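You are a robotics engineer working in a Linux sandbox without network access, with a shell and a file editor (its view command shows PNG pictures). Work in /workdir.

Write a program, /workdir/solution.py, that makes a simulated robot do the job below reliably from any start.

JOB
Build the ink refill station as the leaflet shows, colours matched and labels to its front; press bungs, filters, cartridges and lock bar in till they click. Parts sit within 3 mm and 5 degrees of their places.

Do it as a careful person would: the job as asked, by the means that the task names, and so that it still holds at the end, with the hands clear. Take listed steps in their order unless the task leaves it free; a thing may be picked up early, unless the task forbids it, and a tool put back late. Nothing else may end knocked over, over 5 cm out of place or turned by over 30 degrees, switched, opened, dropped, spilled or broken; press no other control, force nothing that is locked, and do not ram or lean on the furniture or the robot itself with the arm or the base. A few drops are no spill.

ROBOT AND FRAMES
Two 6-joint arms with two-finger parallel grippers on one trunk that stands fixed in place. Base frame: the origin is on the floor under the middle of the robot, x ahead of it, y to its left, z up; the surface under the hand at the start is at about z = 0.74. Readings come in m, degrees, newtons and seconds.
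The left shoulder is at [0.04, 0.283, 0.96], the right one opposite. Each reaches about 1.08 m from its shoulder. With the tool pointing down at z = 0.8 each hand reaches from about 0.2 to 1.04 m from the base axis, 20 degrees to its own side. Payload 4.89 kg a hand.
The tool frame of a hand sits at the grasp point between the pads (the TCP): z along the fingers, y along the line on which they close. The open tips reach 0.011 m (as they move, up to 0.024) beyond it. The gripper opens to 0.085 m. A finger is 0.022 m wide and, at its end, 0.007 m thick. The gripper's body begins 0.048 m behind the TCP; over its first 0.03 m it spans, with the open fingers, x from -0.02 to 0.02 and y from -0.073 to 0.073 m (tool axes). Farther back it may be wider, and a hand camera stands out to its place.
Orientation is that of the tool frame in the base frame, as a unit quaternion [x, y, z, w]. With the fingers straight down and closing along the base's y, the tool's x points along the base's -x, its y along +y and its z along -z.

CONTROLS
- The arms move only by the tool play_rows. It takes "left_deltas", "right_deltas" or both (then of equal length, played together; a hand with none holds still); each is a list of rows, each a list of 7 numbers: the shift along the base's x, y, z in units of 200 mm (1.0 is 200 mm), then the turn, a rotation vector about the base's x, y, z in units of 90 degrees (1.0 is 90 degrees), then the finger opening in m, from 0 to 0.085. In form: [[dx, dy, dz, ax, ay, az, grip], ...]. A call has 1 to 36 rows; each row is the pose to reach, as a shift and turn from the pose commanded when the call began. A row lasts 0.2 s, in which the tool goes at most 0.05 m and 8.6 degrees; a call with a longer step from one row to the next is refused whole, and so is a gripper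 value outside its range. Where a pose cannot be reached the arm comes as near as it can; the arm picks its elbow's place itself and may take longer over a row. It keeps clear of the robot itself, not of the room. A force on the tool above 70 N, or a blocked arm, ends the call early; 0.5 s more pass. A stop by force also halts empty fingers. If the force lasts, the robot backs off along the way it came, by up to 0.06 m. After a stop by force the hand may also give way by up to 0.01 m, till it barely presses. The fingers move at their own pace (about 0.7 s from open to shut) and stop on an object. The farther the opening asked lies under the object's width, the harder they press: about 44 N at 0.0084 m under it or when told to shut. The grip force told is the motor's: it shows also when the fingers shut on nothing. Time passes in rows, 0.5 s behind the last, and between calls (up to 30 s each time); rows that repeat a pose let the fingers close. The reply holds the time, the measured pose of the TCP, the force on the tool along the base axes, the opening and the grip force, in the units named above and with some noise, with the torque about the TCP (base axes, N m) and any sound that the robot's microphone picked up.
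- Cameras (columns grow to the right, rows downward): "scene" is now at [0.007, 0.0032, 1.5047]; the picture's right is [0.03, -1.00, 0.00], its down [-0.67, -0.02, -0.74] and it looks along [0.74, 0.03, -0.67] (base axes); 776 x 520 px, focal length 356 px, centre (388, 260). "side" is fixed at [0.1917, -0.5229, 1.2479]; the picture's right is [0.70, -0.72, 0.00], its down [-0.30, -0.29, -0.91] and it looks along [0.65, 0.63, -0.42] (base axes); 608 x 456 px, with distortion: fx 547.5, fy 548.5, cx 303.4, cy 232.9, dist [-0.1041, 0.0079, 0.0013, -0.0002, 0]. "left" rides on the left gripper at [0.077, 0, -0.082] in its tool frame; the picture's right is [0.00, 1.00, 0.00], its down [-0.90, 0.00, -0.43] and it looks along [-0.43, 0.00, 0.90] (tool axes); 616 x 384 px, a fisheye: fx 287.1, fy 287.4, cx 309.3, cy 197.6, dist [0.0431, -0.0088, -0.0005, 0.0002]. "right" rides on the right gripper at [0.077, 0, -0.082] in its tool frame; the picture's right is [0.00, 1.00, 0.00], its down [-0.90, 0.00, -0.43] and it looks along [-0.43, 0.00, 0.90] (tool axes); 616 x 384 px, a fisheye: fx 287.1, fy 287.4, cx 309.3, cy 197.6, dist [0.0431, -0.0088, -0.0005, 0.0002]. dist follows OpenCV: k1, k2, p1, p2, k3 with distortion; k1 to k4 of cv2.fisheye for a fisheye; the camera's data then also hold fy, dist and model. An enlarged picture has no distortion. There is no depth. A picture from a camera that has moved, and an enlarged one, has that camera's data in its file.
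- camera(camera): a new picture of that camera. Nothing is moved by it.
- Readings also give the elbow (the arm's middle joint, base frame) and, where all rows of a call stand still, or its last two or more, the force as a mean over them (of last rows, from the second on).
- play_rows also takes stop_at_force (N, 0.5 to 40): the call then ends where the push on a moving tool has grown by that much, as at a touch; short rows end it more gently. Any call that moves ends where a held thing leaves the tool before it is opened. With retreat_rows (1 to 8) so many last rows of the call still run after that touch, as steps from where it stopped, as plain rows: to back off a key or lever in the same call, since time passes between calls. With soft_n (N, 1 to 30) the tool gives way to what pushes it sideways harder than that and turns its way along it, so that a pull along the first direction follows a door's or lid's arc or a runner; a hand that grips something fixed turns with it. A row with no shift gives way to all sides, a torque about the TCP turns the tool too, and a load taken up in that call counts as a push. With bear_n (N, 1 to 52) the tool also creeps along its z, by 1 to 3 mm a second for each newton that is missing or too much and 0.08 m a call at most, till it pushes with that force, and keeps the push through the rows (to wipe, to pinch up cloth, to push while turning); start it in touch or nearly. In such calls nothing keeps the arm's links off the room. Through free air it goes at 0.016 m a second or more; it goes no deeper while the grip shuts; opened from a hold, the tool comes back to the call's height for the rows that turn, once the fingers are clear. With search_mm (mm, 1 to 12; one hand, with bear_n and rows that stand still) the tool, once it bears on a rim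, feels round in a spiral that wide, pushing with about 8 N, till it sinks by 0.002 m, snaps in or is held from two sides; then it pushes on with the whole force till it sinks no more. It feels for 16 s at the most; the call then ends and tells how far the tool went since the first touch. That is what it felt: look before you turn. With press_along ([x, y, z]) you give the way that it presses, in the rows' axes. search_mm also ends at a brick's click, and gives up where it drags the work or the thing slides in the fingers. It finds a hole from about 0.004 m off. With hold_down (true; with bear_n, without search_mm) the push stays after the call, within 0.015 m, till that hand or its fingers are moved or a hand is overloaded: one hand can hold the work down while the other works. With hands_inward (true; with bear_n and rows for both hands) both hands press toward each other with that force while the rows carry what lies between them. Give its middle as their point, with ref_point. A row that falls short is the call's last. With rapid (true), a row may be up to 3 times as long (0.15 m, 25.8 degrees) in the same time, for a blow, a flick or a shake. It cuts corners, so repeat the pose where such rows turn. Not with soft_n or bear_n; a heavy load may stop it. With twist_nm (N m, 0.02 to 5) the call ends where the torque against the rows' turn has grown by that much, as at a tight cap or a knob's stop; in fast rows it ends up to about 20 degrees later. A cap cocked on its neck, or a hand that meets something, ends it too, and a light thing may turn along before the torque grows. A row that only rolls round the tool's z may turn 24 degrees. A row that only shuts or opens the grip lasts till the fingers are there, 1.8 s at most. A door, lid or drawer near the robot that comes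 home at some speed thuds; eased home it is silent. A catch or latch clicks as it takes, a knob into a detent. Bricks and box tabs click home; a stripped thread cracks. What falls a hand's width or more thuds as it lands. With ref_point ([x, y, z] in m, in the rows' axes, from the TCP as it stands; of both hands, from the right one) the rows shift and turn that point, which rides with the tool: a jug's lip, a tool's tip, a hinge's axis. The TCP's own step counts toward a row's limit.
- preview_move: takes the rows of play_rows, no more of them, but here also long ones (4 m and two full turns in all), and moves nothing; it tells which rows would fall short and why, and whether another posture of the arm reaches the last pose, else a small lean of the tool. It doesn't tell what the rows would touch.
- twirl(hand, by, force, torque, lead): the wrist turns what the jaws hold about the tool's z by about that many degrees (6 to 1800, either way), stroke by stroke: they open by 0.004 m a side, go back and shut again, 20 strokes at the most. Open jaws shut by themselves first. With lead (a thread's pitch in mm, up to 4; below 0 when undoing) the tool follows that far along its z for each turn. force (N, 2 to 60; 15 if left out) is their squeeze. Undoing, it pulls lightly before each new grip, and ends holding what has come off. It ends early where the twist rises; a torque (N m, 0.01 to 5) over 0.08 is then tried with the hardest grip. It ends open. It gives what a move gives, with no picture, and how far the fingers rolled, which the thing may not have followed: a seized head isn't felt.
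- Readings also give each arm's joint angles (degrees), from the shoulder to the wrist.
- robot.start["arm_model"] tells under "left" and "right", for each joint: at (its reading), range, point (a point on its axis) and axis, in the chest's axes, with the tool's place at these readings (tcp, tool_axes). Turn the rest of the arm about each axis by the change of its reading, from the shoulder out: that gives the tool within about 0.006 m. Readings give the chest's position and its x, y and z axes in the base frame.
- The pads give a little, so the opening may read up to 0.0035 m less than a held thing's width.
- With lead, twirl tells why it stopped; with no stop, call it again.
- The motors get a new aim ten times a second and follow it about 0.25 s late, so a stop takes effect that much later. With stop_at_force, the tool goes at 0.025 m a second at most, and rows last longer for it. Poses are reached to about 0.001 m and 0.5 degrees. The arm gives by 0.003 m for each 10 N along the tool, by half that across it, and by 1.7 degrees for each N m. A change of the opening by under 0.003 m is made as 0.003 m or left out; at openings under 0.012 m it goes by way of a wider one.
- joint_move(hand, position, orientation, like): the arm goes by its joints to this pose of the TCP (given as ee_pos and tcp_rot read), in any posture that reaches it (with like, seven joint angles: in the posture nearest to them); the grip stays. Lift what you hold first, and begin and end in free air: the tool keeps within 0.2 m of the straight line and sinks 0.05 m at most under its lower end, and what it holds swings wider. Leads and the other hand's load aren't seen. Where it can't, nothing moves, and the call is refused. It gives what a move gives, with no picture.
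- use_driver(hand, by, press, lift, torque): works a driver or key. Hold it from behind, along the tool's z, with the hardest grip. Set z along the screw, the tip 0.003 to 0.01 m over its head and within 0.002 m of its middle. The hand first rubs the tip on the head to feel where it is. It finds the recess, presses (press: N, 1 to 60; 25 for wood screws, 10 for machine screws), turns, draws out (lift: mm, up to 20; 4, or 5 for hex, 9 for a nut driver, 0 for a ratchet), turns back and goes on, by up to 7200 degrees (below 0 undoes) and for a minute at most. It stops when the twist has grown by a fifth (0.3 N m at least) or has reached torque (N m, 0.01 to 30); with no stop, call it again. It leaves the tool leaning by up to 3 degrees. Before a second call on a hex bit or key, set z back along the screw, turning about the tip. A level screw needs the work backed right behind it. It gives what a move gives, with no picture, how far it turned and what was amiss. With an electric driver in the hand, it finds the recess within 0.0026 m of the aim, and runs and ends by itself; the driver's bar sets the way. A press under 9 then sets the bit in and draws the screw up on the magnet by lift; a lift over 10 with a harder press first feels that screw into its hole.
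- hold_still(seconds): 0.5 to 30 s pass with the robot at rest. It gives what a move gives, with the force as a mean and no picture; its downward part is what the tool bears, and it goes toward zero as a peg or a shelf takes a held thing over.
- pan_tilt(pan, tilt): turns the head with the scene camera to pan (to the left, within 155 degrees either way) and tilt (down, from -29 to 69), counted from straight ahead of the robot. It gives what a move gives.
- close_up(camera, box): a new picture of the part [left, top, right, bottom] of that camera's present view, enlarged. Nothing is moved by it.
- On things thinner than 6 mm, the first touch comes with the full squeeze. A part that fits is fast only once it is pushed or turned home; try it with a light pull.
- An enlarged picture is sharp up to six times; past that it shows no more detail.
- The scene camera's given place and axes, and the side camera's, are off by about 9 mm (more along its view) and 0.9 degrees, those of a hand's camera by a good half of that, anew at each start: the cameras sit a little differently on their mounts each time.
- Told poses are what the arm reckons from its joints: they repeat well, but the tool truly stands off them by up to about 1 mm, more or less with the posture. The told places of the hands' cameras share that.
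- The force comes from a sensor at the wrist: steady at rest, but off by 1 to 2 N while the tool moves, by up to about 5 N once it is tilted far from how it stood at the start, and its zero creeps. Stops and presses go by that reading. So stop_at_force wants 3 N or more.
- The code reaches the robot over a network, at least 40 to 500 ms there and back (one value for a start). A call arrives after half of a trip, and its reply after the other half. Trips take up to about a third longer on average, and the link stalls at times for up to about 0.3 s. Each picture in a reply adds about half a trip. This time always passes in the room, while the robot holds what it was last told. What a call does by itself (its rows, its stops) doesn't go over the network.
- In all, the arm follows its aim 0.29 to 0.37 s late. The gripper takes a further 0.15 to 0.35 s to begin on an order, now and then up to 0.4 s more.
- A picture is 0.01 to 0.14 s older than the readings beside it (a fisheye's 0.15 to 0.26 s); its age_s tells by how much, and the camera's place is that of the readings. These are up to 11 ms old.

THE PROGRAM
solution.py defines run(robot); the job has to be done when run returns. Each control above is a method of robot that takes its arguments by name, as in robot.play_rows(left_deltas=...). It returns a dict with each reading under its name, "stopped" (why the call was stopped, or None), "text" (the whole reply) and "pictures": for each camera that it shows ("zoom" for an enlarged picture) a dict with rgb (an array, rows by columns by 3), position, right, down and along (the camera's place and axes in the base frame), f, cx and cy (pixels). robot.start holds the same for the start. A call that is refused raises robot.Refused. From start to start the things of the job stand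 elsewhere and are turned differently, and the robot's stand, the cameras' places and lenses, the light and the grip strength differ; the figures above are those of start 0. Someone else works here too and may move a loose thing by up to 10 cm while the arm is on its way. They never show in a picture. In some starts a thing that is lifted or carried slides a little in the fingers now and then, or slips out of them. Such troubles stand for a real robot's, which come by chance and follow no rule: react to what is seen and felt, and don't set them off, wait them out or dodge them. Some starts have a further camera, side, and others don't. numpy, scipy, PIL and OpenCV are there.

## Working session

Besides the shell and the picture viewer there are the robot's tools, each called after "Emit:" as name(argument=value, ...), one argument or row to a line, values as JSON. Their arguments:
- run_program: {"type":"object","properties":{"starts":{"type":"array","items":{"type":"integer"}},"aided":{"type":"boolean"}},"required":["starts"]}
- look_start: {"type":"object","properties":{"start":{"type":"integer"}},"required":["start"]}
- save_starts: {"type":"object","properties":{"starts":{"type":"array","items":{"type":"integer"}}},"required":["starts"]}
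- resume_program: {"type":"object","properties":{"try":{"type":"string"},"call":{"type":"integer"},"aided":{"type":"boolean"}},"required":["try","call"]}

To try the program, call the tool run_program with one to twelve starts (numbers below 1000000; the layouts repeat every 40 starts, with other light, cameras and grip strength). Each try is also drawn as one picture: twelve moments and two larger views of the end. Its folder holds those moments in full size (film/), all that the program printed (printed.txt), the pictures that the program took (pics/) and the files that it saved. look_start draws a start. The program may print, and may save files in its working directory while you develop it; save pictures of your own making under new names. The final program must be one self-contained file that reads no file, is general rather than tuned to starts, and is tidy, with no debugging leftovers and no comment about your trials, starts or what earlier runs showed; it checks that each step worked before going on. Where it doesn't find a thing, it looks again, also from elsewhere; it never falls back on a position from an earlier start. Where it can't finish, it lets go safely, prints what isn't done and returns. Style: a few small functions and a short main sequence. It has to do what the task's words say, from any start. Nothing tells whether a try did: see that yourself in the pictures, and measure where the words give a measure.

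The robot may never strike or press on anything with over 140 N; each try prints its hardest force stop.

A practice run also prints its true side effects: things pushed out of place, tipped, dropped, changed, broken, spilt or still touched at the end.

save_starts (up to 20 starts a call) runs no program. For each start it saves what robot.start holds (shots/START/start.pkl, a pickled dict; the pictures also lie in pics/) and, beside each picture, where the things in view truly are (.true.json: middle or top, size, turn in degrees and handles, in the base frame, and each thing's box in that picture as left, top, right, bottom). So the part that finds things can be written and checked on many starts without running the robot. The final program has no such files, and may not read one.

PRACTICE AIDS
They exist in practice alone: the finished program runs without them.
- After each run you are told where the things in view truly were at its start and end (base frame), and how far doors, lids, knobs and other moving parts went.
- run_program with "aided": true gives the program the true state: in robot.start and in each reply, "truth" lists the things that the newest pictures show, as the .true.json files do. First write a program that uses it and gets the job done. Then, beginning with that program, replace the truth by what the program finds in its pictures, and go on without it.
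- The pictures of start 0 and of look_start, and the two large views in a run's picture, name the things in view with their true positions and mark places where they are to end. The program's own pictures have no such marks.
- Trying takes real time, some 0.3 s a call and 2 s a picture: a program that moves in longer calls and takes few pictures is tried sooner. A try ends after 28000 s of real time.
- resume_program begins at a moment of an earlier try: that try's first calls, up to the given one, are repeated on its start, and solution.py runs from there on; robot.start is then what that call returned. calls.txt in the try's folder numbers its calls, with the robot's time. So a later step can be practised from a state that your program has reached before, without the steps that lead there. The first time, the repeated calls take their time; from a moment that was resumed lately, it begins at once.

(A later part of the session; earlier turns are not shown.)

View /workdir/dev/m.png

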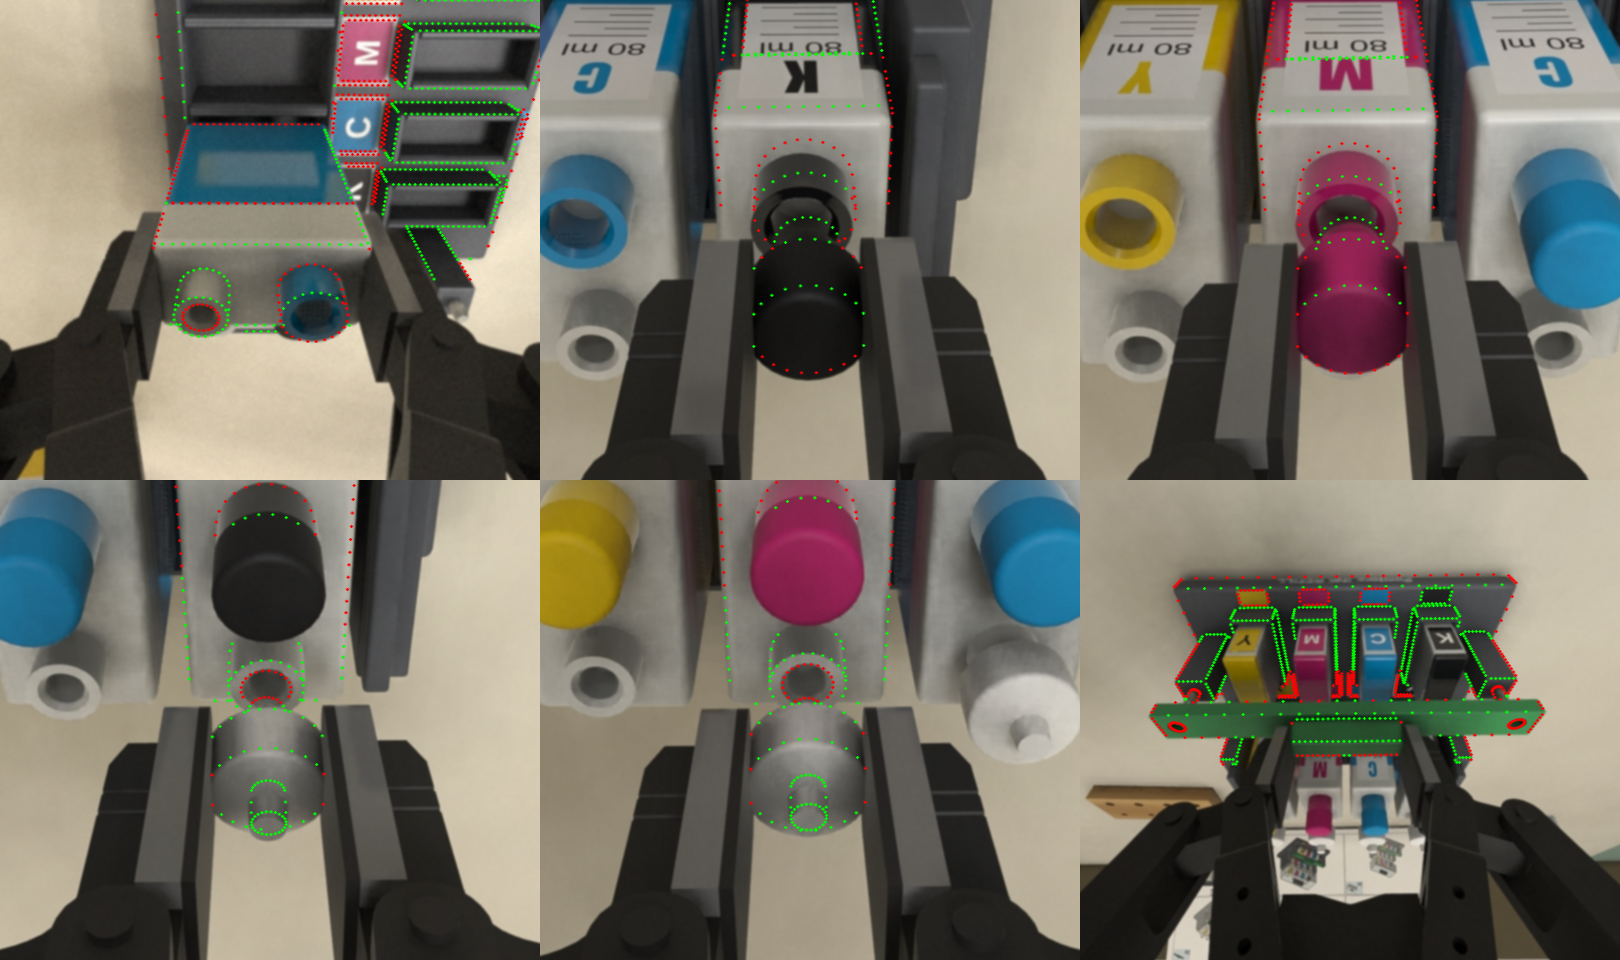

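```bash
cd /workdir && wc -l src/*.py && cat src/a_shapes.py
```

```text
  269 src/a_shapes.py
  200 src/b_vision.py
  125 src/c_arm.py
  259 src/d_job.py
  853 total
"""Builds the ink refill station.

Every thing has a simple solid model. The hand cameras find these models and fit them to the edges
in a picture, before each grasp, before each insertion and after it. Lengths are in mm, angles in
degrees, and poses are 4x4 matrices. A thing's own x points from its front to its back.
"""
import itertools
from types import SimpleNamespace

import cv2
import numpy as np
from numpy.linalg import inv, norm
from scipy.spatial.transform import Rotation

TABLE = 740
UP = np.array([0, 0, 1.])


class Setback(Exception):
    """A step did not work out."""


# ---------------------------------------------------------------- geometry

def pose(x=0, y=0, z=0, rx=0, ry=0, rz=0):
    matrix = np.eye(4)
    matrix[:3, :3] = cv2.Rodrigues(np.radians([rx, ry, rz], dtype=float))[0]
    matrix[:3, 3] = x, y, z
    return matrix


def coordinates(matrix):
    return np.r_[matrix[:3, 3], Rotation.from_matrix(matrix[:3, :3]).as_rotvec(degrees=True)]


def put(matrix, points):
    return points @ matrix[:3, :3].T + matrix[:3, 3]


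def unit(vectors):
    return vectors / (norm(vectors, axis=-1, keepdims=True) + 1e-9)


def grid(*axes):
    return np.stack(np.meshgrid(*axes), -1).reshape(-1, len(axes)).astype(float)


class Solid:
    """An upright convex prism of one tone, with its top, bottom and upright edges rounded by bevels."""

    def __init__(self, ring, bottom, top, tone, bevels=0):
        sides = len(ring)
        low, high = (np.c_[ring, np.full(sides, z)] for z in (bottom, top))
        next_low, next_high = np.roll(low, -1, 0), np.roll(high, -1, 0)
        out, up = np.cross(unit(next_low - low), UP), np.tile(UP, (sides, 1))
        self.tone = list(TONES).index(tone)
        self.middle, self.half = (low.min(0) + high.max(0)) / 2, (high.max(0) - low.min(0)) / 2
        self.normals = np.r_[out, [UP, -UP]]
        self.offsets = np.r_[(out * low).sum(1), top, -bottom]
        start, end = np.r_[high, low, next_low], np.r_[next_high, next_low, next_high]
        counts = np.clip(norm(end - start, axis=1) / 2.5, 1, 20).astype(int)
        counts[sides:] *= top - bottom > 1
        edge = np.repeat(np.arange(3 * sides), counts)
        share = np.concatenate([np.linspace(0, 1, count + 2)[1:-1] for count in counts])
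        sharp = (edge < 2 * sides) | (sides == 4)
        self.edges = np.c_[start[edge] + share[:, None] * (end - start)[edge], unit(end - start)[edge],
                           np.r_[out, out, out][edge], np.r_[up, -up, np.roll(out, -1, 0)][edge],
                           np.broadcast_to(bevels, 3)[edge // sides] * sharp, sharp]

    def depth(self, eye, rays, grow):
        rate = self.normals @ rays.T + 1e-9
        steps = (self.offsets + grow - self.normals @ eye)[:, None] / rate
        entry = np.where(rate < 0, steps, 0).max(0)
        return np.where(entry < np.where(rate > 0, steps, np.inf).min(0), entry, np.inf)


def block(x, y, length, width, *rest):
    return Solid([x, y] + np.array([(-1, -1), (1, -1), (1, 1), (-1, 1)]) * [length / 2, width / 2], *rest)


def rod(x, y, radius, *rest):
    angles = np.arange(24) * np.pi / 12
    return Solid([x, y] + radius * np.c_[np.cos(angles), np.sin(angles)], *rest)


class Thing:
    """Solids at a pose, which is kept relative to whatever carries them."""

    def __init__(self, solids, name='', parent=None):
        self.solids, self.name, self.parent, self.local = solids, name, parent, np.eye(4)
        self.middles = np.array([solid.middle for solid in solids])
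        self.halves = np.array([solid.half for solid in solids])
        low, high = (self.middles - self.halves).min(0), (self.middles + self.halves).max(0)
        self.box, self.middle, self.radius = grid(*zip(low, high)), (low + high) / 2, norm(high - low) / 2
        self.edges = np.concatenate([solid.edges for solid in solids])
        self.known = False

    @property
    def pose(self):
        return self.parent.pose @ self.local if self.parent else self.local

    @property
    def centre(self):
        return put(self.pose, self.middle)

    @property
    def corners(self):
        return put(self.pose, self.box)

    def set(self, world, parent=None):
        self.parent, self.local = parent, inv(parent.pose) @ world if parent else world

    def boxes(self, at):
        """The middles, axes and half sizes of its solids."""
        return put(at, self.middles), np.tile(at[:3, :3].T, (len(self.solids), 1, 1)), self.halves


def cast(things, eye, rays, grow=0):
    """How many of its own lengths each ray goes till it meets a thing, and the tone there."""
    depths, tones = np.full(len(rays), np.inf), np.zeros(len(rays), int)
    directions = unit(rays)
    for thing in things:
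        back, way = inv(thing.pose), thing.centre - eye
        near = np.flatnonzero(way @ way - (directions @ way) ** 2 < (thing.radius + 2) ** 2)
        origin, turned = put(back, eye), rays[near] @ back[:3, :3].T
        for solid in thing.solids if len(near) else ():
            depth = solid.depth(origin, turned, grow)
            hit = depth < depths[near]
            depths[near[hit]], tones[near[hit]] = depth[hit], solid.tone
    return depths, tones


def clearance(ours, theirs):
    """The least gap between two lists of box sets, by their separating axes."""
    (p, a, h), (q, b, k) = ([np.concatenate(x) for x in zip(*boxes)] for boxes in (ours, theirs))
    i, j = np.nonzero(norm(p[:, None] - q, axis=2) < norm(h, axis=1)[:, None] + norm(k, axis=1) + 50)
    crossed = np.cross(a[i][:, :, None], b[j][:, None]).reshape(-1, 9, 3)
    axes = unit(np.concatenate([a[i], b[j], crossed + 1e-5], 1))
    spans = np.concatenate([a[i] * h[i][..., None], b[j] * k[j][..., None]], 1)
    gaps = abs(np.einsum('nij,nj->ni', axes, p[i] - q[j])) - abs(axes @ spans.transpose(0, 2, 1)).sum(2)
    return gaps.max(1).min(initial=50)


# ---------------------------------------------------------------- the kit and the hand

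# Colour relative to the table's; lowest and highest hue, saturation and value that pass for it.
TONES = {
    'table': ((1, 1, 1), (0, 0, 0), (360, 1, 9)),
    'white': ((1.03, 1.05, 1.1), (0, 0, .5), (360, .25, 9)),
    'grey': ((.85, .87, .9), (0, 0, .3), (360, .25, 9)),
    'clear': ((.68, .74, .8), (0, 0, .35), (360, .3, 1)),
    'pad': ((.55, .55, .58), (0, 0, 0), (360, .4, .9)),
    'dark': ((.36, .38, .44), (0, 0, 0), (360, .4, .7)),
    'black': ((.2, .21, .23), (0, 0, 0), (360, .4, .6)),
    'cyan': ((.25, .7, 1), (185, .25, .2), (225, 1, 9)),
    'magenta': ((.97, .27, .62), (300, .25, .2), (355, 1, 9)),
    'yellow': ((1.05, .9, .22), (41, .25, .3), (70, 1, 9)),
    'green': ((.3, .65, .43), (115, .3, .2), (165, 1, 9)),
    'wood': ((.78, .62, .42), (22, .25, .2), (41, .7, 9)),
}
COLOURS = np.array([colour for colour, _, _ in TONES.values()])
SLOTS = {'black': 51.15, 'cyan': 17.05, 'magenta': -17.05, 'yellow': -51.15}


def base_shape():
    solids = [block(0, 0, 164, 190, 0, 14, 'dark', 2), block(40.2, 0, 57.5, 141, 14, 37.7, 'dark')]
    for ink, y in SLOTS.items():
        solids += [block(-75.7, y, 9.3, 16.3, 14, 14.1, ink), block(-44.1, y, 51, 23, 14, 27.6, 'dark'),
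                   block(-6, y, 26.9, 29.6, 14, 14.1, 'white'), block(-6, y, 22.9, 25.8, 14, 14.12, ink)]
    for side in (1, -1):
        solids += [block(-44.1, side * 80.3, 16, 16, 14, 56.4, 'dark', 1),
                   rod(-44.1, side * 80.3, 2.6, 56.4, 65.7, 'grey', 1),
                   block(40.2, side * 75, 68, 10.5, 14, 68, 'dark', 1),
                   block(40.2, side * 72.3, 58.2, 5, 68, 78, 'dark', 1)]
    return solids


def tank_shape(ink):
    return [block(0, 0, 51.8, 27.6, 0, 53.4, ink, (0, 1, 2.6)), block(-25.9, 0, .4, 20.2, 26.6, 53.4, 'white'),
            block(0, 0, 51.8, 27.6, 53.4, 70.3, 'white', (1.7, 0, 2.6)), rod(-12, 0, 7.8, 70.3, 79.4, ink),
            rod(14, 0, 6.3, 70.3, 79.4, 'white'), rod(14, 0, 4.2, 79.4, 79.5, 'pad')]


def cartridge_shape(ink):
    return [block(0, 0, 44, 15.9, 38.7, 42, ink, .7), block(0, 0, 44, 15.9, 0, 38.7, 'grey', .7),
            block(-22, 0, .4, 13.1, 16.2, 36, ink)]


def bung_shape(ink):
    return [rod(0, 0, 8, 9, 19, ink, 1), rod(0, 0, 4.8, 0, 9, ink, 1)]


def filter_shape():
    return [rod(0, 0, 9.05, 9, 17.5, 'white', 1), rod(0, 0, 2.45, 17.5, 23.2, 'white'),
            rod(0, 0, 3, 0, 9, 'white', 1)]


def bar_shape():
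    return [block(0, 0, 18, 178.2, 0, 7.6, 'green'), block(0, 0, 12.3, 50, 7.6, 20.5, 'green', 1.5),
            rod(0, 80.3, 3.5, 7.6, 7.7, 'black'), rod(0, -80.3, 3.5, 7.6, 7.7, 'black')]


def hood_shape():
    return [block(0, 0, 13.4, 50, 49.2, 64, 'dark', 1.5), block(0, 0, 65.5, 156.5, 0, 49.2, 'clear', .5)]


def fingertip(opening):
    """How far the fingers reach beyond the tool's origin."""
    return np.sqrt(57.5 ** 2 - (opening / 2 - 5.7) ** 2) - 35.1


def hand_shape(opening):
    """The pads, and the links with the palm."""
    tip, inside = fingertip(opening), opening / 2
    links = [(22, 0, 1.55, 37.3, 0, 'black'), (22, 1.55, 6.6, 37.3, 0, 'pad'), (15, 6.6, 13, 38, 5, 'black'),
             (39, 1, 14, 52, 38, 'black'), (27, 10, 31, 58, 42, 'black')]
    solids = [block(0, side * (inside + (near + far) / 2), width, far - near, tip - back, tip - front, tone)
              for width, near, far, back, front, tone in links for side in (1, -1)]
    return solids[:4], solids[4:] + [block(0, 0, 39, 124 + opening / 7, -100, tip - 58, 'black'),
                                     block(0, 0, 76, 80, -190, -65, 'black')]


class Part(Thing):
    """A thing with a seat on a holder, which it enters from above by a certain depth."""

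    def __init__(self, name, solids, holder, seat, entry, grips, clicks=True, symmetry=1):
        super().__init__(solids, name)
        self.holder, self.seat, self.entry, self.clicks = holder, pose(*seat), entry, clicks
        self.turns = np.array([pose(rz=360 * k / symmetry) for k in range(symmetry)])
        self.grips = grips

    @property
    def goal(self):
        return self.holder.pose @ self.seat

    def rests(self):
        """The ways it can rest on the table, upright first."""
        tips = [pose(), pose(rx=90), pose(rx=180)]
        tips += [pose(rx=-90), pose(ry=90), pose(ry=-90)] if len(self.turns) < 3 else []
        return [pose(*-put(tip, self.middle)[:2], -put(tip, self.box)[:, 2].min()) @ tip for tip in tips]

    def grasps(self):
        """Tool poses in its own frame, each with the width held and how poor a hold that is."""
        for heading, width, level, face, depths in self.grips:
            for flip, lean, depth, aside in itertools.product((0, 180), range(-180, 180, 5), depths, (0, 4, -4)):
                frame = pose(z=level, rz=heading + flip) @ pose(ry=180 + lean)
                inside = (np.divide(face, 2) / (abs(pose(ry=lean)[::2, 2]) + 1e-6)).min()
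                grasp = frame @ pose(aside, 0, -fingertip(width) - max(inside - depth, -2))
                yield grasp, width, 30 * (1 - depth / depths[0]) + abs(aside)


def kit():
    """The base, the tray and the parts in the leaflet's order."""
    base, tray = Thing(base_shape(), 'base'), Thing([block(0, 0, 71, 151, 0, 16.7, 'wood')], 'tray')
    # A grip: heading of the faces held, their distance, level and size, and how far the pads may overlap them.
    tank_grips = [(90, 52, 35, (28, 70), (20, 13)), (0, 28, 35, (52, 70), (20, 13))]
    cartridge_grips = [(90, 44, 21, (16, 42), (14, 9)), (0, 16, 21, (44, 42), (14, 9, 4.5))]
    tanks, bungs, filters, cartridges = [], [], [], []
    for ink, y in SLOTS.items():
        tanks.append(Part(f'{ink} tank', tank_shape(ink), base, (40.2, y, 14), 24, tank_grips, clicks=False))
        bungs.append(Part(f'{ink} bung', bung_shape(ink), tanks[-1], (-12, 0, 70.4), 9,
                          [(0, 16, 14, (1, 10), (7, 5.5))], symmetry=24))
        filters.append(Part(f'filter of the {ink} tank', filter_shape(), tanks[-1], (14, 0, 70.4), 9,
                            [(0, 18, 13.2, (1, 8.5), (6.3, 5))], symmetry=24))
        cartridges.append(Part(f'{ink} cartridge', cartridge_shape(ink), base, (-44.1, y, 14), 14, cartridge_grips))
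    bar = Part('lock bar', bar_shape(), base, (-44.1, 0, 56.4), 9.5, [(0, 50, 14, (12, 13), (9, 7))], symmetry=2)
    hood = Part('hood', hood_shape(), base, (40.2, 0, 68), 10, [(0, 50, 56.5, (13, 15), (10, 7))], False, 2)
    return SimpleNamespace(base=base, tray=tray, tanks=tanks, bungs=bungs, filters=filters, cartridges=cartridges,
                           bar=bar, hood=hood, parts=tanks + bungs + filters + cartridges + [bar, hood])
```

```bash
cd /workdir && cat src/b_vision.py
```

```text
# ---------------------------------------------------------------- seeing

MOUNT = pose(76.9, 0, -82.2, ry=-25.48) @ pose(rz=90)
FLAT = (9, 9, 0, 0, 0, 9)


class View:
    """A picture from a hand's camera, with the table's colour taken as white."""

    def __init__(self, arm, picture):
        self.arm, self.focal = arm, picture['f']
        self.middle = np.array([picture['cx'], picture['cy']]) - .5
        axes = Rotation.from_matrix(np.c_[picture['right'], picture['down'], picture['along']])
        self.told = pose(*np.multiply(picture['position'], 1000), *axes.as_rotvec(degrees=True)) @ inv(MOUNT)
        if arm.white is None:
            arm.white = np.median(picture['rgb'][:150], axis=(0, 1))
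        self.image = cv2.GaussianBlur(np.float32(picture['rgb'] / arm.white), (0, 0), 1)
        hsv = cv2.cvtColor(self.image, cv2.COLOR_RGB2HSV)
        self.passes = np.stack([cv2.inRange(hsv, low, high) > 0 for _, low, high in TONES.values()], -1)
        self.size = np.array(self.image.shape[1::-1])
        self.pads, self.links = (Thing(solids, parent=self) for solids in hand_shape(arm.width))

    @property
    def pose(self):
        return self.arm.offset.local @ self.told

    @property
    def camera(self):
        return self.pose @ MOUNT @ self.arm.lens.local

    def project(self, points):
        seen = put(inv(self.camera), points)
        return seen[..., :2] / np.maximum(seen[..., 2:], 1) * self.focal + self.middle

    def rays(self, pixels):
        return np.c_[(pixels - self.middle) / self.focal, np.ones(len(pixels))] @ self.camera[:3, :3].T

    def outline(self, thing, scene, band):
        """The points of a thing's edges that are in sight, and the tones at a distance to both sides."""
        at, eye = thing.pose, self.camera[:3, 3]
        others = [other for other in (self.pads, self.links, *scene) if other is not thing]
        points, along, one, two, bevel, sharp = np.split(thing.edges, [3, 6, 9, 12, 13], 1)
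        sight = put(inv(at), eye) - points
        facing = [(sight * normal).sum(1, keepdims=True) > 0 for normal in (one, two)]
        across = unit(np.cross(along, sight))
        across *= np.where((across * (one + two)).sum(1, keepdims=True) > 0, 1, -1)
        rim = facing[0] != facing[1]
        rays = put(at, points) - eye
        points = put(at, points + bevel * (np.where(rim, across, unit(one + two)) - one - two))
        pixels = self.project(points)
        keep = (rim | facing[0] & (sharp > 0))[:, 0] & ((pixels > 5) & (pixels < self.size - 5)).all(1)
        keep[keep] = cast([thing], eye, rays[keep], -.15)[0] > 1
        keep[keep] = cast(others, eye, rays[keep], .5)[0] > .995
        points, across, pixels = points[keep], across[keep] @ at[:3, :3].T, pixels[keep]
        normals = unit(self.project(points + along[keep] @ at[:3, :3].T) - pixels)[:, ::-1] * [1, -1]
        scale = ((self.project(points + across) - pixels) * normals).sum(1)
        inner, outer = (cast([thing, *others], eye, points - eye + k * across)[1] for k in (-band, band))
        change = COLOURS[outer] - COLOURS[inner]
        bold = norm(change, axis=1) > .35
        return SimpleNamespace(points=points, pixels=pixels, normals=normals * np.sign(scale)[:, None],
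                               scale=abs(scale), inner=inner, outer=outer, change=change, bold=bold,
                               weight=np.where(bold, 1, np.where(inner != outer, .25, .05)))

    def support(self, thing, scene, band=1.3, shifts=np.zeros((1, 3))):
        """The share of a thing's outline that the picture bears out, for each shift of the thing, and its extent."""
        line = self.outline(thing, scene, band)
        use = np.flatnonzero(line.inner != line.outer)
        if len(use) < 12:
            return np.zeros(len(shifts)), 0
        extent = line.weight[use].sum()
        use = use[::1 + len(use) * len(shifts) // 50000]
        pixels = self.project(line.points[use] + shifts[:, None])
        step = line.normals[use] * np.maximum(band * line.scale[use], 2)[:, None]
        change, likely = 0, True
        for sign, tone in (-1, line.inner[use]), (1, line.outer[use]):
            column, row = np.clip(pixels + sign * step + .5, 0, self.size - 1).astype(int).transpose(2, 0, 1)
            change = change + sign * self.image[row, column]
            likely = likely & self.passes[row, column, tone]
        wanted = line.change[use]
        contrast = np.where(line.bold[use], (change * wanted).sum(2) / (wanted ** 2).sum(1) / .35,
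                            norm(change, axis=2) / .08)
        return (likely * np.clip(contrast, 0, 1)) @ line.weight[use] / line.weight[use].sum(), extent

    def nearest_edges(self, line, reach):
        """Where the picture has a fitting edge across each point of an outline, and how plain it is."""
        reach = max(2, round(reach * np.median(line.scale)))
        steps = np.arange(-reach - 2, reach + 3)
        profile = 0
        for aside in (-2, 0, 2):
            start = line.pixels + aside * line.normals[:, ::-1] * [1, -1]
            spots = np.float32(start[:, None] + steps[:, None] * line.normals[:, None])
            profile += cv2.remap(self.image, spots, None, cv2.INTER_LINEAR, borderMode=cv2.BORDER_REPLICATE)
        slope = (profile[:, 2:] - profile[:, :-2]) / 6
        slope = np.where(line.bold[:, None], (slope * unit(line.change)[:, None]).sum(2), norm(slope, axis=2))
        peaks = slope[:, 1:-1].clip(0) * (slope[:, 1:-1] >= np.maximum(slope[:, :-2], slope[:, 2:]))
        best = (peaks * np.exp(-1.4 * (steps[2:-2] / reach) ** 2)).argmax(1)
        before, peak, after = (slope[np.arange(len(best)), best + k] for k in range(3))
        fraction = np.clip((before - after) / np.minimum(before - 2 * peak + after, -1e-6), -1, 1) / 2
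        plain = np.clip(peaks[np.arange(len(best)), best] / .06, 0, 1) ** 2
        return line.pixels + (steps[best + 2] + fraction)[:, None] * line.normals, plain


def fit(sights, free, scene, reaches=(5, 3, 1.5, .8, .6)):
    """Adjusts poses till the things lie on the edges in their views.

    sights holds pairs of a view and a thing, free pairs of an owner of a pose and its six spreads.
    """
    spreads = np.array([spread for _, spread in free], float)
    firsts, loose = [owner.local for owner, _ in free], spreads > 0
    state = np.zeros(loose.sum())

    def misses(values):
        changes = np.zeros(spreads.shape)
        changes[loose] = values * spreads[loose]
        for (owner, _), first, change in zip(free, firsts, changes):
            pivot = pose(*put(first, getattr(owner, 'middle', np.zeros(3))))
            owner.local = pivot @ pose(*change) @ inv(pivot) @ first
        return np.concatenate([((view.project(put(thing.pose, own)) - found) * line.normals).sum(1) / line.scale
                               for view, thing, line, own, found, _ in matches])

    for reach in reaches:
        matches = []
        for view, thing in sights:
            line = view.outline(thing, scene, .8)
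            if len(line.points):
                own = put(inv(thing.pose), line.points)
                matches.append((view, thing, line, own, *view.nearest_edges(line, reach)))
        if not matches:
            return
        trust = np.concatenate([line.weight * plain for _, _, line, _, _, plain in matches])
        slack = np.concatenate([np.maximum(reach / 3, .8 / match[2].scale) for match in matches])
        miss, step = misses(state), np.zeros(len(state))
        slopes = np.array([misses(state + nudge) - miss for nudge in np.eye(len(state)) / 1000]).T * 1000
        for wide in (3, 2, 1.5, 1, 1, 1):
            weight = 10 * trust / (1 + ((miss + slopes @ step) / slack / wide) ** 2) ** 2
            step = -np.linalg.solve(slopes.T * weight @ slopes + np.eye(len(state)),
                                    slopes.T @ (weight * miss) + state)
        state = state + step
        misses(state)


def read_label(view, cartridge):
    """Turns a cartridge's model so that its front is the end with print on it."""
    end = np.sign(put(inv(cartridge.pose), view.camera[:3, 3])[0])
    face = grid([22 * end], np.linspace(-5.5, 5.5, 20), np.linspace(21, 31, 20)).reshape(20, 20, 3)
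    seen = cv2.remap(view.image, np.float32(view.project(put(cartridge.pose, face))), None, cv2.INTER_LINEAR)
    if (norm(seen.std(0).mean(0)) > .15 * seen.mean()) != (end < 0):
        cartridge.local = cartridge.local @ pose(rz=180)


def blobs(view, thing, scene):
    """Places where the picture has a patch of the thing's main tone that no known thing explains."""
    main, eye = thing.solids[0], view.camera[:3, 3]
    mask = view.passes[::3, ::3, main.tone].copy()
    mask[mask] = np.isinf(cast([view.pads, view.links, *scene], eye, view.rays(np.argwhere(mask)[:, ::-1] * 3), 2)[0])
    unlike = norm(view.image[::3, ::3] - COLOURS[main.tone], axis=2)
    patches = [cv2.connectedComponentsWithStats(np.uint8(mask & (unlike < limit))) for limit in (.15, .25, .4, 9)]
    rays = view.rays(3 * np.concatenate([middles[1:] for *_, middles in patches]))
    areas = np.concatenate([stats[1:, cv2.CC_STAT_AREA] for *_, stats, _ in patches])
    depths = (TABLE + main.middle[2] - eye[2]) / rays[:, 2]
    sizes = 3 * np.sqrt(areas) * depths / view.focal / norm(main.half)
    places = []
    for index in np.argsort(abs(sizes - 1)):
        place = eye + depths[index] * rays[index]
        if .2 < sizes[index] < 5 and place[0] < 1090 and all(norm(place - x) > thing.radius / 2 for x in places):
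            places.append(place)
    return places[:6]


def search(view, thing, scene, rests):
    """The poses, in any of the ways a thing can rest, in which it fits the picture best."""
    band = thing.radius / 12
    shifts = grid(np.arange(-8, 9), np.arange(-8, 9), [0]) * band
    model, guesses, results, best = Thing(thing.solids), [], [], []
    for (x, y, _), rest, yaw in itertools.product(blobs(view, thing, scene), rests, range(0, 360, 10)):
        model.set(pose(x, y, TABLE, rz=yaw) @ rest)
        shares, extent = view.support(model, [], band, shifts)
        guesses.append(((shares.max() - .2) * extent, pose(*shifts[shares.argmax()]) @ model.pose))
    for _, guess in sorted(guesses, key=lambda entry: -entry[0])[:10]:
        model.set(guess)
        fit([(view, model)], [(model, FLAT)], scene, (2 * band, band, band / 2, 1, 1))
        (share,), extent = view.support(model, scene)
        results.append(((share - .4) * extent, model.pose))
    for evidence, guess in sorted(results, key=lambda entry: -entry[0]):
        if evidence > 0 and all(norm(coordinates(inv(guess) @ other)) > 10 for other in best):
            best.append(guess)
    return best[:2]


def find_pads(view):
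    """Sets the camera's place on its mount from how it sees its own finger pads."""
    lens, shifts, results = view.arm.lens, grid(*[np.arange(-14, 15, 2)] * 3), []
    shares = np.concatenate([view.support(view.pads, [], 1.5, some)[0] for some in np.array_split(shifts, 15)])
    for shift in shifts[np.argsort(-shares)[:6]] @ view.camera[:3, :3]:
        lens.local = pose(*-shift)
        fit([(view, view.pads)], [(lens, (9, 9, 9, .6, .6, .6))], [], (3, 2, 1, .6, .6))
        results.append((view.support(view.pads, [], .5)[0][0], lens.local))
    lens.local = max(results, key=lambda entry: entry[0])[1]
```

```bash
cd /workdir && cat src/c_arm.py src/d_job.py
```

```text
# ---------------------------------------------------------------- moving

DOWN = pose(ry=180)
CAMERA_BODY = block(77, 0, 40, 40, -102, -62, 'black')
TABLE_TOP = Thing([block(800, 0, 2000, 2000, TABLE - 30, TABLE, 'table')])


def raised(at, height):
    return pose(z=height) @ at


class Arm:
    """One arm with its hand and camera."""

    def __init__(self, robot, side):
        self.robot, self.side, self.sign = robot, side, 1 if side == 'left' else -1
        self.shoulder = np.array([60, 420 * self.sign, 960])
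        self.parking = pose(480, 430 * self.sign, 1000) @ DOWN
        self.lens, self.offset = SimpleNamespace(local=np.eye(4)), SimpleNamespace(local=np.eye(4))
        self.white, self.held, self.held_width, self.grip = None, None, 0, 85
        self.bias = np.zeros(3)
        self.read(robot.start)

    @property
    def pose(self):
        return self.offset.local @ self.told

    def read(self, reply):
        turn = Rotation.from_quat(reply[f'{self.side}_tcp_rot']).as_rotvec(degrees=True)
        self.told = pose(*np.multiply(reply[f'{self.side}_ee_pos'], 1000) + self.bias, *turn)
        self.width = 1000 * reply[f'{self.side}_width']
        if self.held and self.width < self.held_width - 7:
            self.held.known = False
            self.let_go()
            raise Setback('it slipped out of the fingers')

    def let_go(self, onto=None):
        self.held.set(self.held.pose, onto)
        self.held = None

    def play(self, path, **options):
        """Plays one row for each pose of a path."""
        rows = []
        for at in path:
            shift, turn = (at - self.pose)[:3, 3], coordinates(at @ inv(self.pose))[3:]
            rows.append(np.r_[shift / 200, turn / 90, self.grip / 1000].tolist())
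        reply = self.robot.play_rows(**{f'{self.side}_deltas': rows}, **options)
        self.read(reply)
        return reply

    def move(self, *stops, step=35, **options):
        """Goes straight from stop to stop; tells whether it got through."""
        path = [self.pose]
        for stop in stops:
            start, end = coordinates(path[-1] @ DOWN), coordinates(stop @ DOWN)
            rows = int(max(norm((end - start)[:3]) / step, norm((end - start)[3:]) / 7.5)) + 1
            path += [pose(*place) @ DOWN for place in np.linspace(start, end, rows + 1)[1:]] + [stop]
        for piece in np.array_split(path[1:], len(path) // 24 + 1):
            if self.play(piece, **options)['stopped'] or norm((piece[-1] - self.pose)[:3, 3]) > 12:
                return False
        return True

        self.grip = opening
        self.play([self.pose] * 2)

    def wrist(self, at):
        """The middles of the three wrist joints, for one tool pose or many."""
        last = at[..., :3, 3] - 242 * at[..., :3, 2]
        x, y = last[..., 0] - self.shoulder[0], last[..., 1] - self.shoulder[1]
        heading = np.arctan2(y, x) + self.sign * np.arcsin(134 / np.maximum(np.hypot(x, y), 134))
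        axis = np.stack([-np.sin(heading), np.cos(heading), 0 * heading], -1)
        middle = last - 100 * unit(np.cross(at[..., :3, 2], axis))
        return np.array([last, middle, middle + 134 * self.sign * axis])

    def spare_reach(self, at):
        return 808 - norm(self.wrist(at)[2] - self.shoulder, axis=-1)

    def strain(self, at):
        """How awkward it is to come down to each tool pose; infinite where the arm cannot."""
        lean = np.degrees(np.arccos(np.clip(-at[..., 2, 2], -1, 1)))
        yaw = abs(np.degrees(np.arctan2(at[..., 0, 1] + at[..., 1, 0], at[..., 1, 1] - at[..., 0, 0])))
        spare = self.spare_reach(raised(at, 45))
        strain = lean ** 2 / 60 + yaw ** 2 / 1000 + np.maximum(0, 60 - spare) / 10
        return np.where((lean < 56) & (yaw < 136) & (spare > 0), strain, np.inf)

    def within_reach(self, at):
        while self.spare_reach(at) < 0:
            at = pose(*4 * unit(self.shoulder[:2] - at[:2, 3])) @ at
        return at

    def has_room(self, at, width, play, things):
        """Whether hand and wrist keep clear there, with the fingers open by some play around a width."""
        hand = Thing(sum(hand_shape(width + play), [CAMERA_BODY]))
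        ours = [hand.boxes(at @ pose(z=fingertip(width) - fingertip(width + play) + 1)),
                (self.wrist(at), np.tile(np.eye(3), (3, 1, 1)), np.full((3, 3), 65))]
        return clearance(ours, [thing.boxes(thing.pose) for thing in [TABLE_TOP, *things]]) > .5

    def vantage(self, point, distance, yaw=0, slant=0):
        """A tool pose from which the camera sees a point."""
        seen_at = put(MOUNT, distance * np.array([0, -.1, 1]))
        for lean in range(0, 41, 5):
            at = pose(*point, ry=-lean) @ pose(rz=yaw) @ pose(ry=180 - slant) @ pose(*-seen_at)
            if self.spare_reach(at) > 0:
                break
        return self.within_reach(at)

    def picture(self, box):
        view = View(self, self.robot.close_up(camera=self.side, box=box)['pictures']['zoom'])
        self.bias += (view.told - self.told)[:3, 3] / 3
        self.told = view.told
        return view

    def look(self, points, margin=15):
        """An enlarged picture that holds the points."""
        lens = self.robot.start['pictures'][self.side]
        around = (points[:, None] + grid(*[(-margin, margin)] * 2, [0])).reshape(-1, 3)
        seen = unit(put(inv(self.pose @ MOUNT @ self.lens.local), around))
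        pixels = unit(seen[:, :2]) * np.arccos(seen[:, 2:]) * lens['f'] + [lens['cx'], lens['cy']]
        size = np.array(lens['rgb'].shape[1::-1])
        middle = np.clip((pixels.min(0) + pixels.max(0)) / 2, 55, size - 55)
        half = np.minimum(np.clip(np.ptp(pixels, axis=0).max() / 2, 55, 220), np.minimum(middle, size - middle))
        return self.picture([int(value) for value in (*(middle - half), *(middle + half))])


# ---------------------------------------------------------------- the job

SURE = .5
WORKPLACE = pose(690, 55, TABLE)


class Bench:
    """The two arms and all that is known of the things on the table."""

    def __init__(self, robot):
        self.arms, self.kit = (Arm(robot, 'left'), Arm(robot, 'right')), kit()
        self.reserved = []

    def scene(self, *without):
        things = [self.kit.base, self.kit.tray, *self.kit.parts]
        return [thing for thing in things if thing.known and thing not in without]

    def travel(self, arm, target, stay_high=False):
        """Goes up, across and down to a tool pose, once the other arm is out of the way."""
        for other in self.arms:
            if other is not arm and target is not arm.parking and norm(other.pose - other.parking) > 20:
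                self.travel(other, other.parking)
        way = np.linspace(arm.pose[:2, 3], target[:2, 3], 20)
        tops = [thing.corners[:, 2].max() for thing in self.scene(arm.held)
                if norm(way - thing.centre[:2], axis=1).min() < thing.radius + 130]
        if not all(part.known for part in self.kit.parts):
            tops.append(TABLE + 80)
        body = grid((-11, 11), (-55, 55), [24])
        if arm.held:
            body = np.r_[body, put(arm.held.local, arm.held.box)]
        level = max(tops, default=TABLE) + 18 - min((body @ at[2, :3]).min() for at in (arm.pose, target))
        stops = [arm.within_reach(raised(at, max(0, level - at[2, 3]))) for at in (arm.pose, target)]
        target = stops.pop() if stay_high else target
        if norm(way[0] - way[-1]) < 6 and norm((arm.pose - target)[:3, :3]) < .2:
            stops = []
        if not arm.move(*stops, arm.within_reach(target)):
            raise Setback(f'the {arm.side} arm was stopped on its way')

    # finding things

    def refit(self, view, thing, spreads=FLAT):
        """Corrects a thing's pose by a picture; tells whether it is still about there."""
        before = thing.local
        fit([(view, thing)], [(thing, spreads)], self.scene())
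        there = view.support(thing, self.scene())[0][0] > SURE
        thing.local = thing.local if there else before
        return there

    def spot(self, view, thing, rests=(np.eye(4),)):
        """Searches a picture for a thing, and makes sure of it from close by."""
        arm = view.arm
        for guess in search(view, thing, [x for x in self.scene(thing) if x.parent is not thing], rests):
            thing.set(guess)
            yaw = np.degrees(np.arctan(guess[1, 0] / (guess[0, 0] + 1e-9)))
            self.travel(arm, arm.vantage(thing.centre, 170 + thing.radius / 2, yaw, 10))
            close = arm.look(thing.corners)
            thing.known = self.refit(close, thing)
            if thing.known:
                if thing in self.kit.cartridges:
                    read_label(close, thing)
                return True
        return False

    def survey(self, arm, things):
        """Looks over the arm's side of the table, from more places while something is missing."""
        middle = np.array([870, 60 + 200 * arm.sign, TABLE])
        for shift, yaw in ((0, 0, 0), 0), ((0, 70, 0), -35), ((0, -70, 0), 35), ((-170, 0, 0), 0):
            self.travel(arm, arm.vantage(middle + shift, 400, yaw))
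            view = arm.picture([110, 10, 510, 310])
            if all([thing.known or self.spot(view, thing) for thing in things]):
                return
        raise Setback('not found: ' + ', '.join(thing.name for thing in things if not thing.known))

    def seek(self, arm, thing):
        """Finds a thing again that is no longer where it was."""
        rests = thing.rests() if not thing.known else [np.eye(4)]
        middle = np.r_[thing.centre[:2], TABLE]
        arm.grip = arm.grip if arm.held else 85
        for distance, yaw in (280, 0), (300, 70), (300, -70), (420, 0):
            self.travel(arm, arm.vantage(middle, distance, yaw))
            if self.spot(arm.look(middle[None], distance / 2), thing, rests):
                return
        raise Setback(f'the {thing.name} is not to be found')

    def fill_tray(self, arm):
        """Finds out which plug stands in which hole of the tray."""
        tray = self.kit.tray
        self.travel(arm, arm.vantage(tray.centre, 200))
        view = arm.look(tray.corners)
        self.refit(view, tray)
        holes = [pose(x, y, 9) for x, y in grid((-18, 18), (54, 18, -18, -54))]
        for plug in self.kit.bungs + self.kit.filters:
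            shares = []
            for hole in holes:
                plug.set(tray.pose @ hole)
                shares.append(view.support(plug, self.scene())[0][0])
            plug.set(tray.pose @ holes.pop(np.argmax(shares)), tray)
            plug.known = max(shares) > SURE

    def calibrate(self, arm):
        """Measures the camera's place and the table's height, by the pads and by the base from three sides."""
        base = self.kit.base
        self.travel(arm, pose(620, 60 + 200 * arm.sign, 1000) @ DOWN)
        view = arm.picture([160, 200, 460, 384])
        find_pads(view)
        sights = [(view, view.pads)] * 4
        if not base.known:
            self.survey(arm, [base])
        for yaw in -70, 70, 0:
            self.travel(arm, arm.vantage(base.centre, 230, yaw * arm.sign))
            sights.append((arm.look(base.corners, 5), base))
        free = [(arm.lens, (5, 5, 5, 1, 1, 1)), (arm.offset, (0, 0, 2, 0, 0, 0)), (base, FLAT)]
        fit(sights, free, self.scene(), (8, 5, 3, 1.5, 1, .8, .8))

    # moving things

    def plan(self, part, goals):
        """The easiest arm, grasp and goal with room for the hand at both ends, or None."""
        grasps, widths, flaws = map(np.array, zip(*part.grasps()))
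        ends = part.pose @ part.turns, np.concatenate([goal @ part.turns for goal in goals])
        things, options = self.scene(part), []
        for arm in self.arms:
            strains = [arm.strain(poses @ grasps[:, None]) for poses in ends]
            costs = flaws + strains[0].min(1) + strains[1].min(1)
            options += [(costs[k], arm, k, strains) for k in np.flatnonzero(costs < np.inf)]
        for _, arm, k, strains in sorted(options, key=lambda option: option[0]):
            chosen = []
            for poses, strain, play, obstacles in zip(ends, strains, (8, 4), (things + [part], things)):
                chosen += itertools.islice((poses[n] for n in np.argsort(strain[k])[:6] if strain[k, n] < np.inf
                                            and arm.has_room(poses[n] @ grasps[k], widths[k], play, obstacles)), 1)
            if len(chosen) == 2:
                part.set(chosen[0], part.parent)
                return SimpleNamespace(arm=arm, grasp=grasps[k], width=widths[k], goal=chosen[1])

    def free_places(self, part, rest):
        """Poses of a part at the nearest spot of the table that has room all round."""
        room = Thing([block(0, 0, 2 * part.radius + 50, 2 * part.radius + 50, 0, 50, 'table')])
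        taken = self.reserved + [thing.boxes(thing.pose) for thing in self.scene(part)]
        spots = sorted(grid(range(600, 790, 20), range(-280, 450, 20)), key=lambda xy: norm(xy - part.centre[:2]))
        x, y = next(xy for xy in spots if clearance([room.boxes(pose(*xy, TABLE))], taken) > 0)
        return [pose(x, y, TABLE, rz=yaw) @ rest for yaw in range(0, 360, 30)]

    def pick(self, part, goals):
        """Grips a part so that it can be brought to one of the goals, which it tells."""
        for _ in range(4):
            plan = self.plan(part, goals)
            if not plan:
                return None
            arm, expected = plan.arm, part.pose @ plan.grasp
            arm.grip = plan.width + 8
            self.travel(arm, raised(expected, max(30, part.corners[:, 2].max() + 36 - expected[2, 3])))
            if not self.refit(arm.look(part.corners, 20), part):
                self.seek(arm, part.parent or part)
            elif norm(coordinates(inv(expected) @ part.pose @ plan.grasp)) < 6:
                break
        else:
            raise Setback('it does not stay in its place')
        at = part.pose @ plan.grasp
        if not arm.move(raised(at, arm.pose[2, 3] - at[2, 3] - 5), at, step=5, stop_at_force=10):
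            raise Setback('the fingers met something')
        arm.set_grip(0)
        if not -5 < arm.width - plan.width < 3:
            arm.set_grip(plan.width + 8)
            raise Setback('the fingers did not get hold of it')
        x, _, z = (inv(arm.pose) @ at)[:3, 3]
        part.set(arm.pose @ pose(x, 0, z) @ inv(plan.grasp), arm)
        arm.held, arm.held_width = part, arm.width
        arm.move(raised(arm.pose, 20), step=7)
        return arm, plan.goal

    def release(self, arm, onto=None):
        arm.let_go(onto)
        arm.set_grip(arm.width + 6)
        arm.move(raised(arm.pose, 40), step=12)

    def set_aside(self, part, rest):
        held = self.pick(part, self.free_places(part, rest)[:1])
        if not held:
            raise Setback('there is no way to grip it')
        arm, goal = held
        at = goal @ inv(part.local)
        self.travel(arm, raised(at, 12))
        arm.move(raised(at, -1.5), step=2, stop_at_force=5)
        self.release(arm)
        part.set(goal)

    def draw_up_base(self):
        """Slides the base to where both hands reach all its seats, after clearing its way."""
        base, arm = self.kit.base, self.arms[0]
        room = Thing([block(0, 0, 200, 230, 0, 50, 'table')])
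        way = [pose(*place) for place in np.linspace(coordinates(base.pose), coordinates(WORKPLACE), 6)]
        self.reserved = [room.boxes(at) for at in way[1:]]
        for part in self.kit.tanks + self.kit.cartridges:
            if clearance([part.boxes(part.pose)], self.reserved) < 0:
                self.set_aside(part, part.rests()[0])
        divider = min((pose(33, 0, 24, ry=-lean) @ DOWN @ pose(z=-fingertip(5)) for lean in range(0, 36, 5)),
                      key=lambda grasp: arm.strain(base.pose @ grasp))
        arm.grip = 22
        self.travel(arm, raised(base.pose @ divider, 70))
        self.refit(arm.look(base.corners), base)
        arm.move(raised(base.pose @ divider, 25))
        arm.move(base.pose @ divider, step=5, stop_at_force=10)
        arm.set_grip(0)
        arm.move(WORKPLACE @ divider, step=12)
        base.set(WORKPLACE)
        arm.set_grip(20)
        arm.move(raised(arm.pose, 70), step=15)
        arm.grip = 85

    def insert(self, arm, part, turn):
        """Brings a held part over its seat, lines it up by sight and pushes it home."""
        base = self.kit.base
        for _ in range(4):
            at = part.goal @ turn @ inv(part.local)
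            self.travel(arm, at, stay_high=True)
            view = arm.look(np.r_[part.corners, base.corners], 5)
            if not self.refit(view, base):
                self.seek(arm, base)
            elif norm(coordinates(inv(at) @ part.goal @ turn @ inv(part.local))) < 4:
                break
        arm.move(raised(part.goal @ turn @ inv(part.local), part.entry + 6), step=5, stop_at_force=6)
        view = arm.look(np.r_[part.corners, put(part.goal, part.box)], 25)
        self.refit(view, part.holder, (1, 1, 0, 0, 0, 1))
        before = part.local
        self.refit(view, part, (3, 3, 3, 5, 5, 5))
        part.local = before
        self.push(arm, part, part.goal @ turn @ inv(part.local))
        self.release(arm, part.holder)
        part.local = part.seat
        view = arm.look(part.corners, 25)
        self.refit(view, part.holder, (1, 1, 0, 0, 0, 1))
        self.refit(view, part)

    def push(self, arm, part, at):
        arm.move(raised(at, -8 if part.clicks else -2), step=2, stop_at_force=30 if part.clicks else 10)
        arm.move(raised(arm.pose, 7 if part.clicks else 1))

    def install(self, part):
        held = self.pick(part, [part.goal])
        if not held:
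            self.set_aside(part, part.rests()[0])
            held = self.pick(part, [part.goal])
        arm, goal = held
        self.insert(arm, part, inv(part.goal) @ goal)


def run(robot):
    bench = Bench(robot)
    (left, right), things = bench.arms, bench.kit
    bench.calibrate(right)
    bench.survey(right, [things.tray, things.bar, *things.cartridges[::-1]])
    bench.fill_tray(right)
    bench.calibrate(left)
    bench.survey(left, [*things.tanks[::-1], things.hood])
    bench.draw_up_base()
    for part in things.parts:
        bench.install(part)
```

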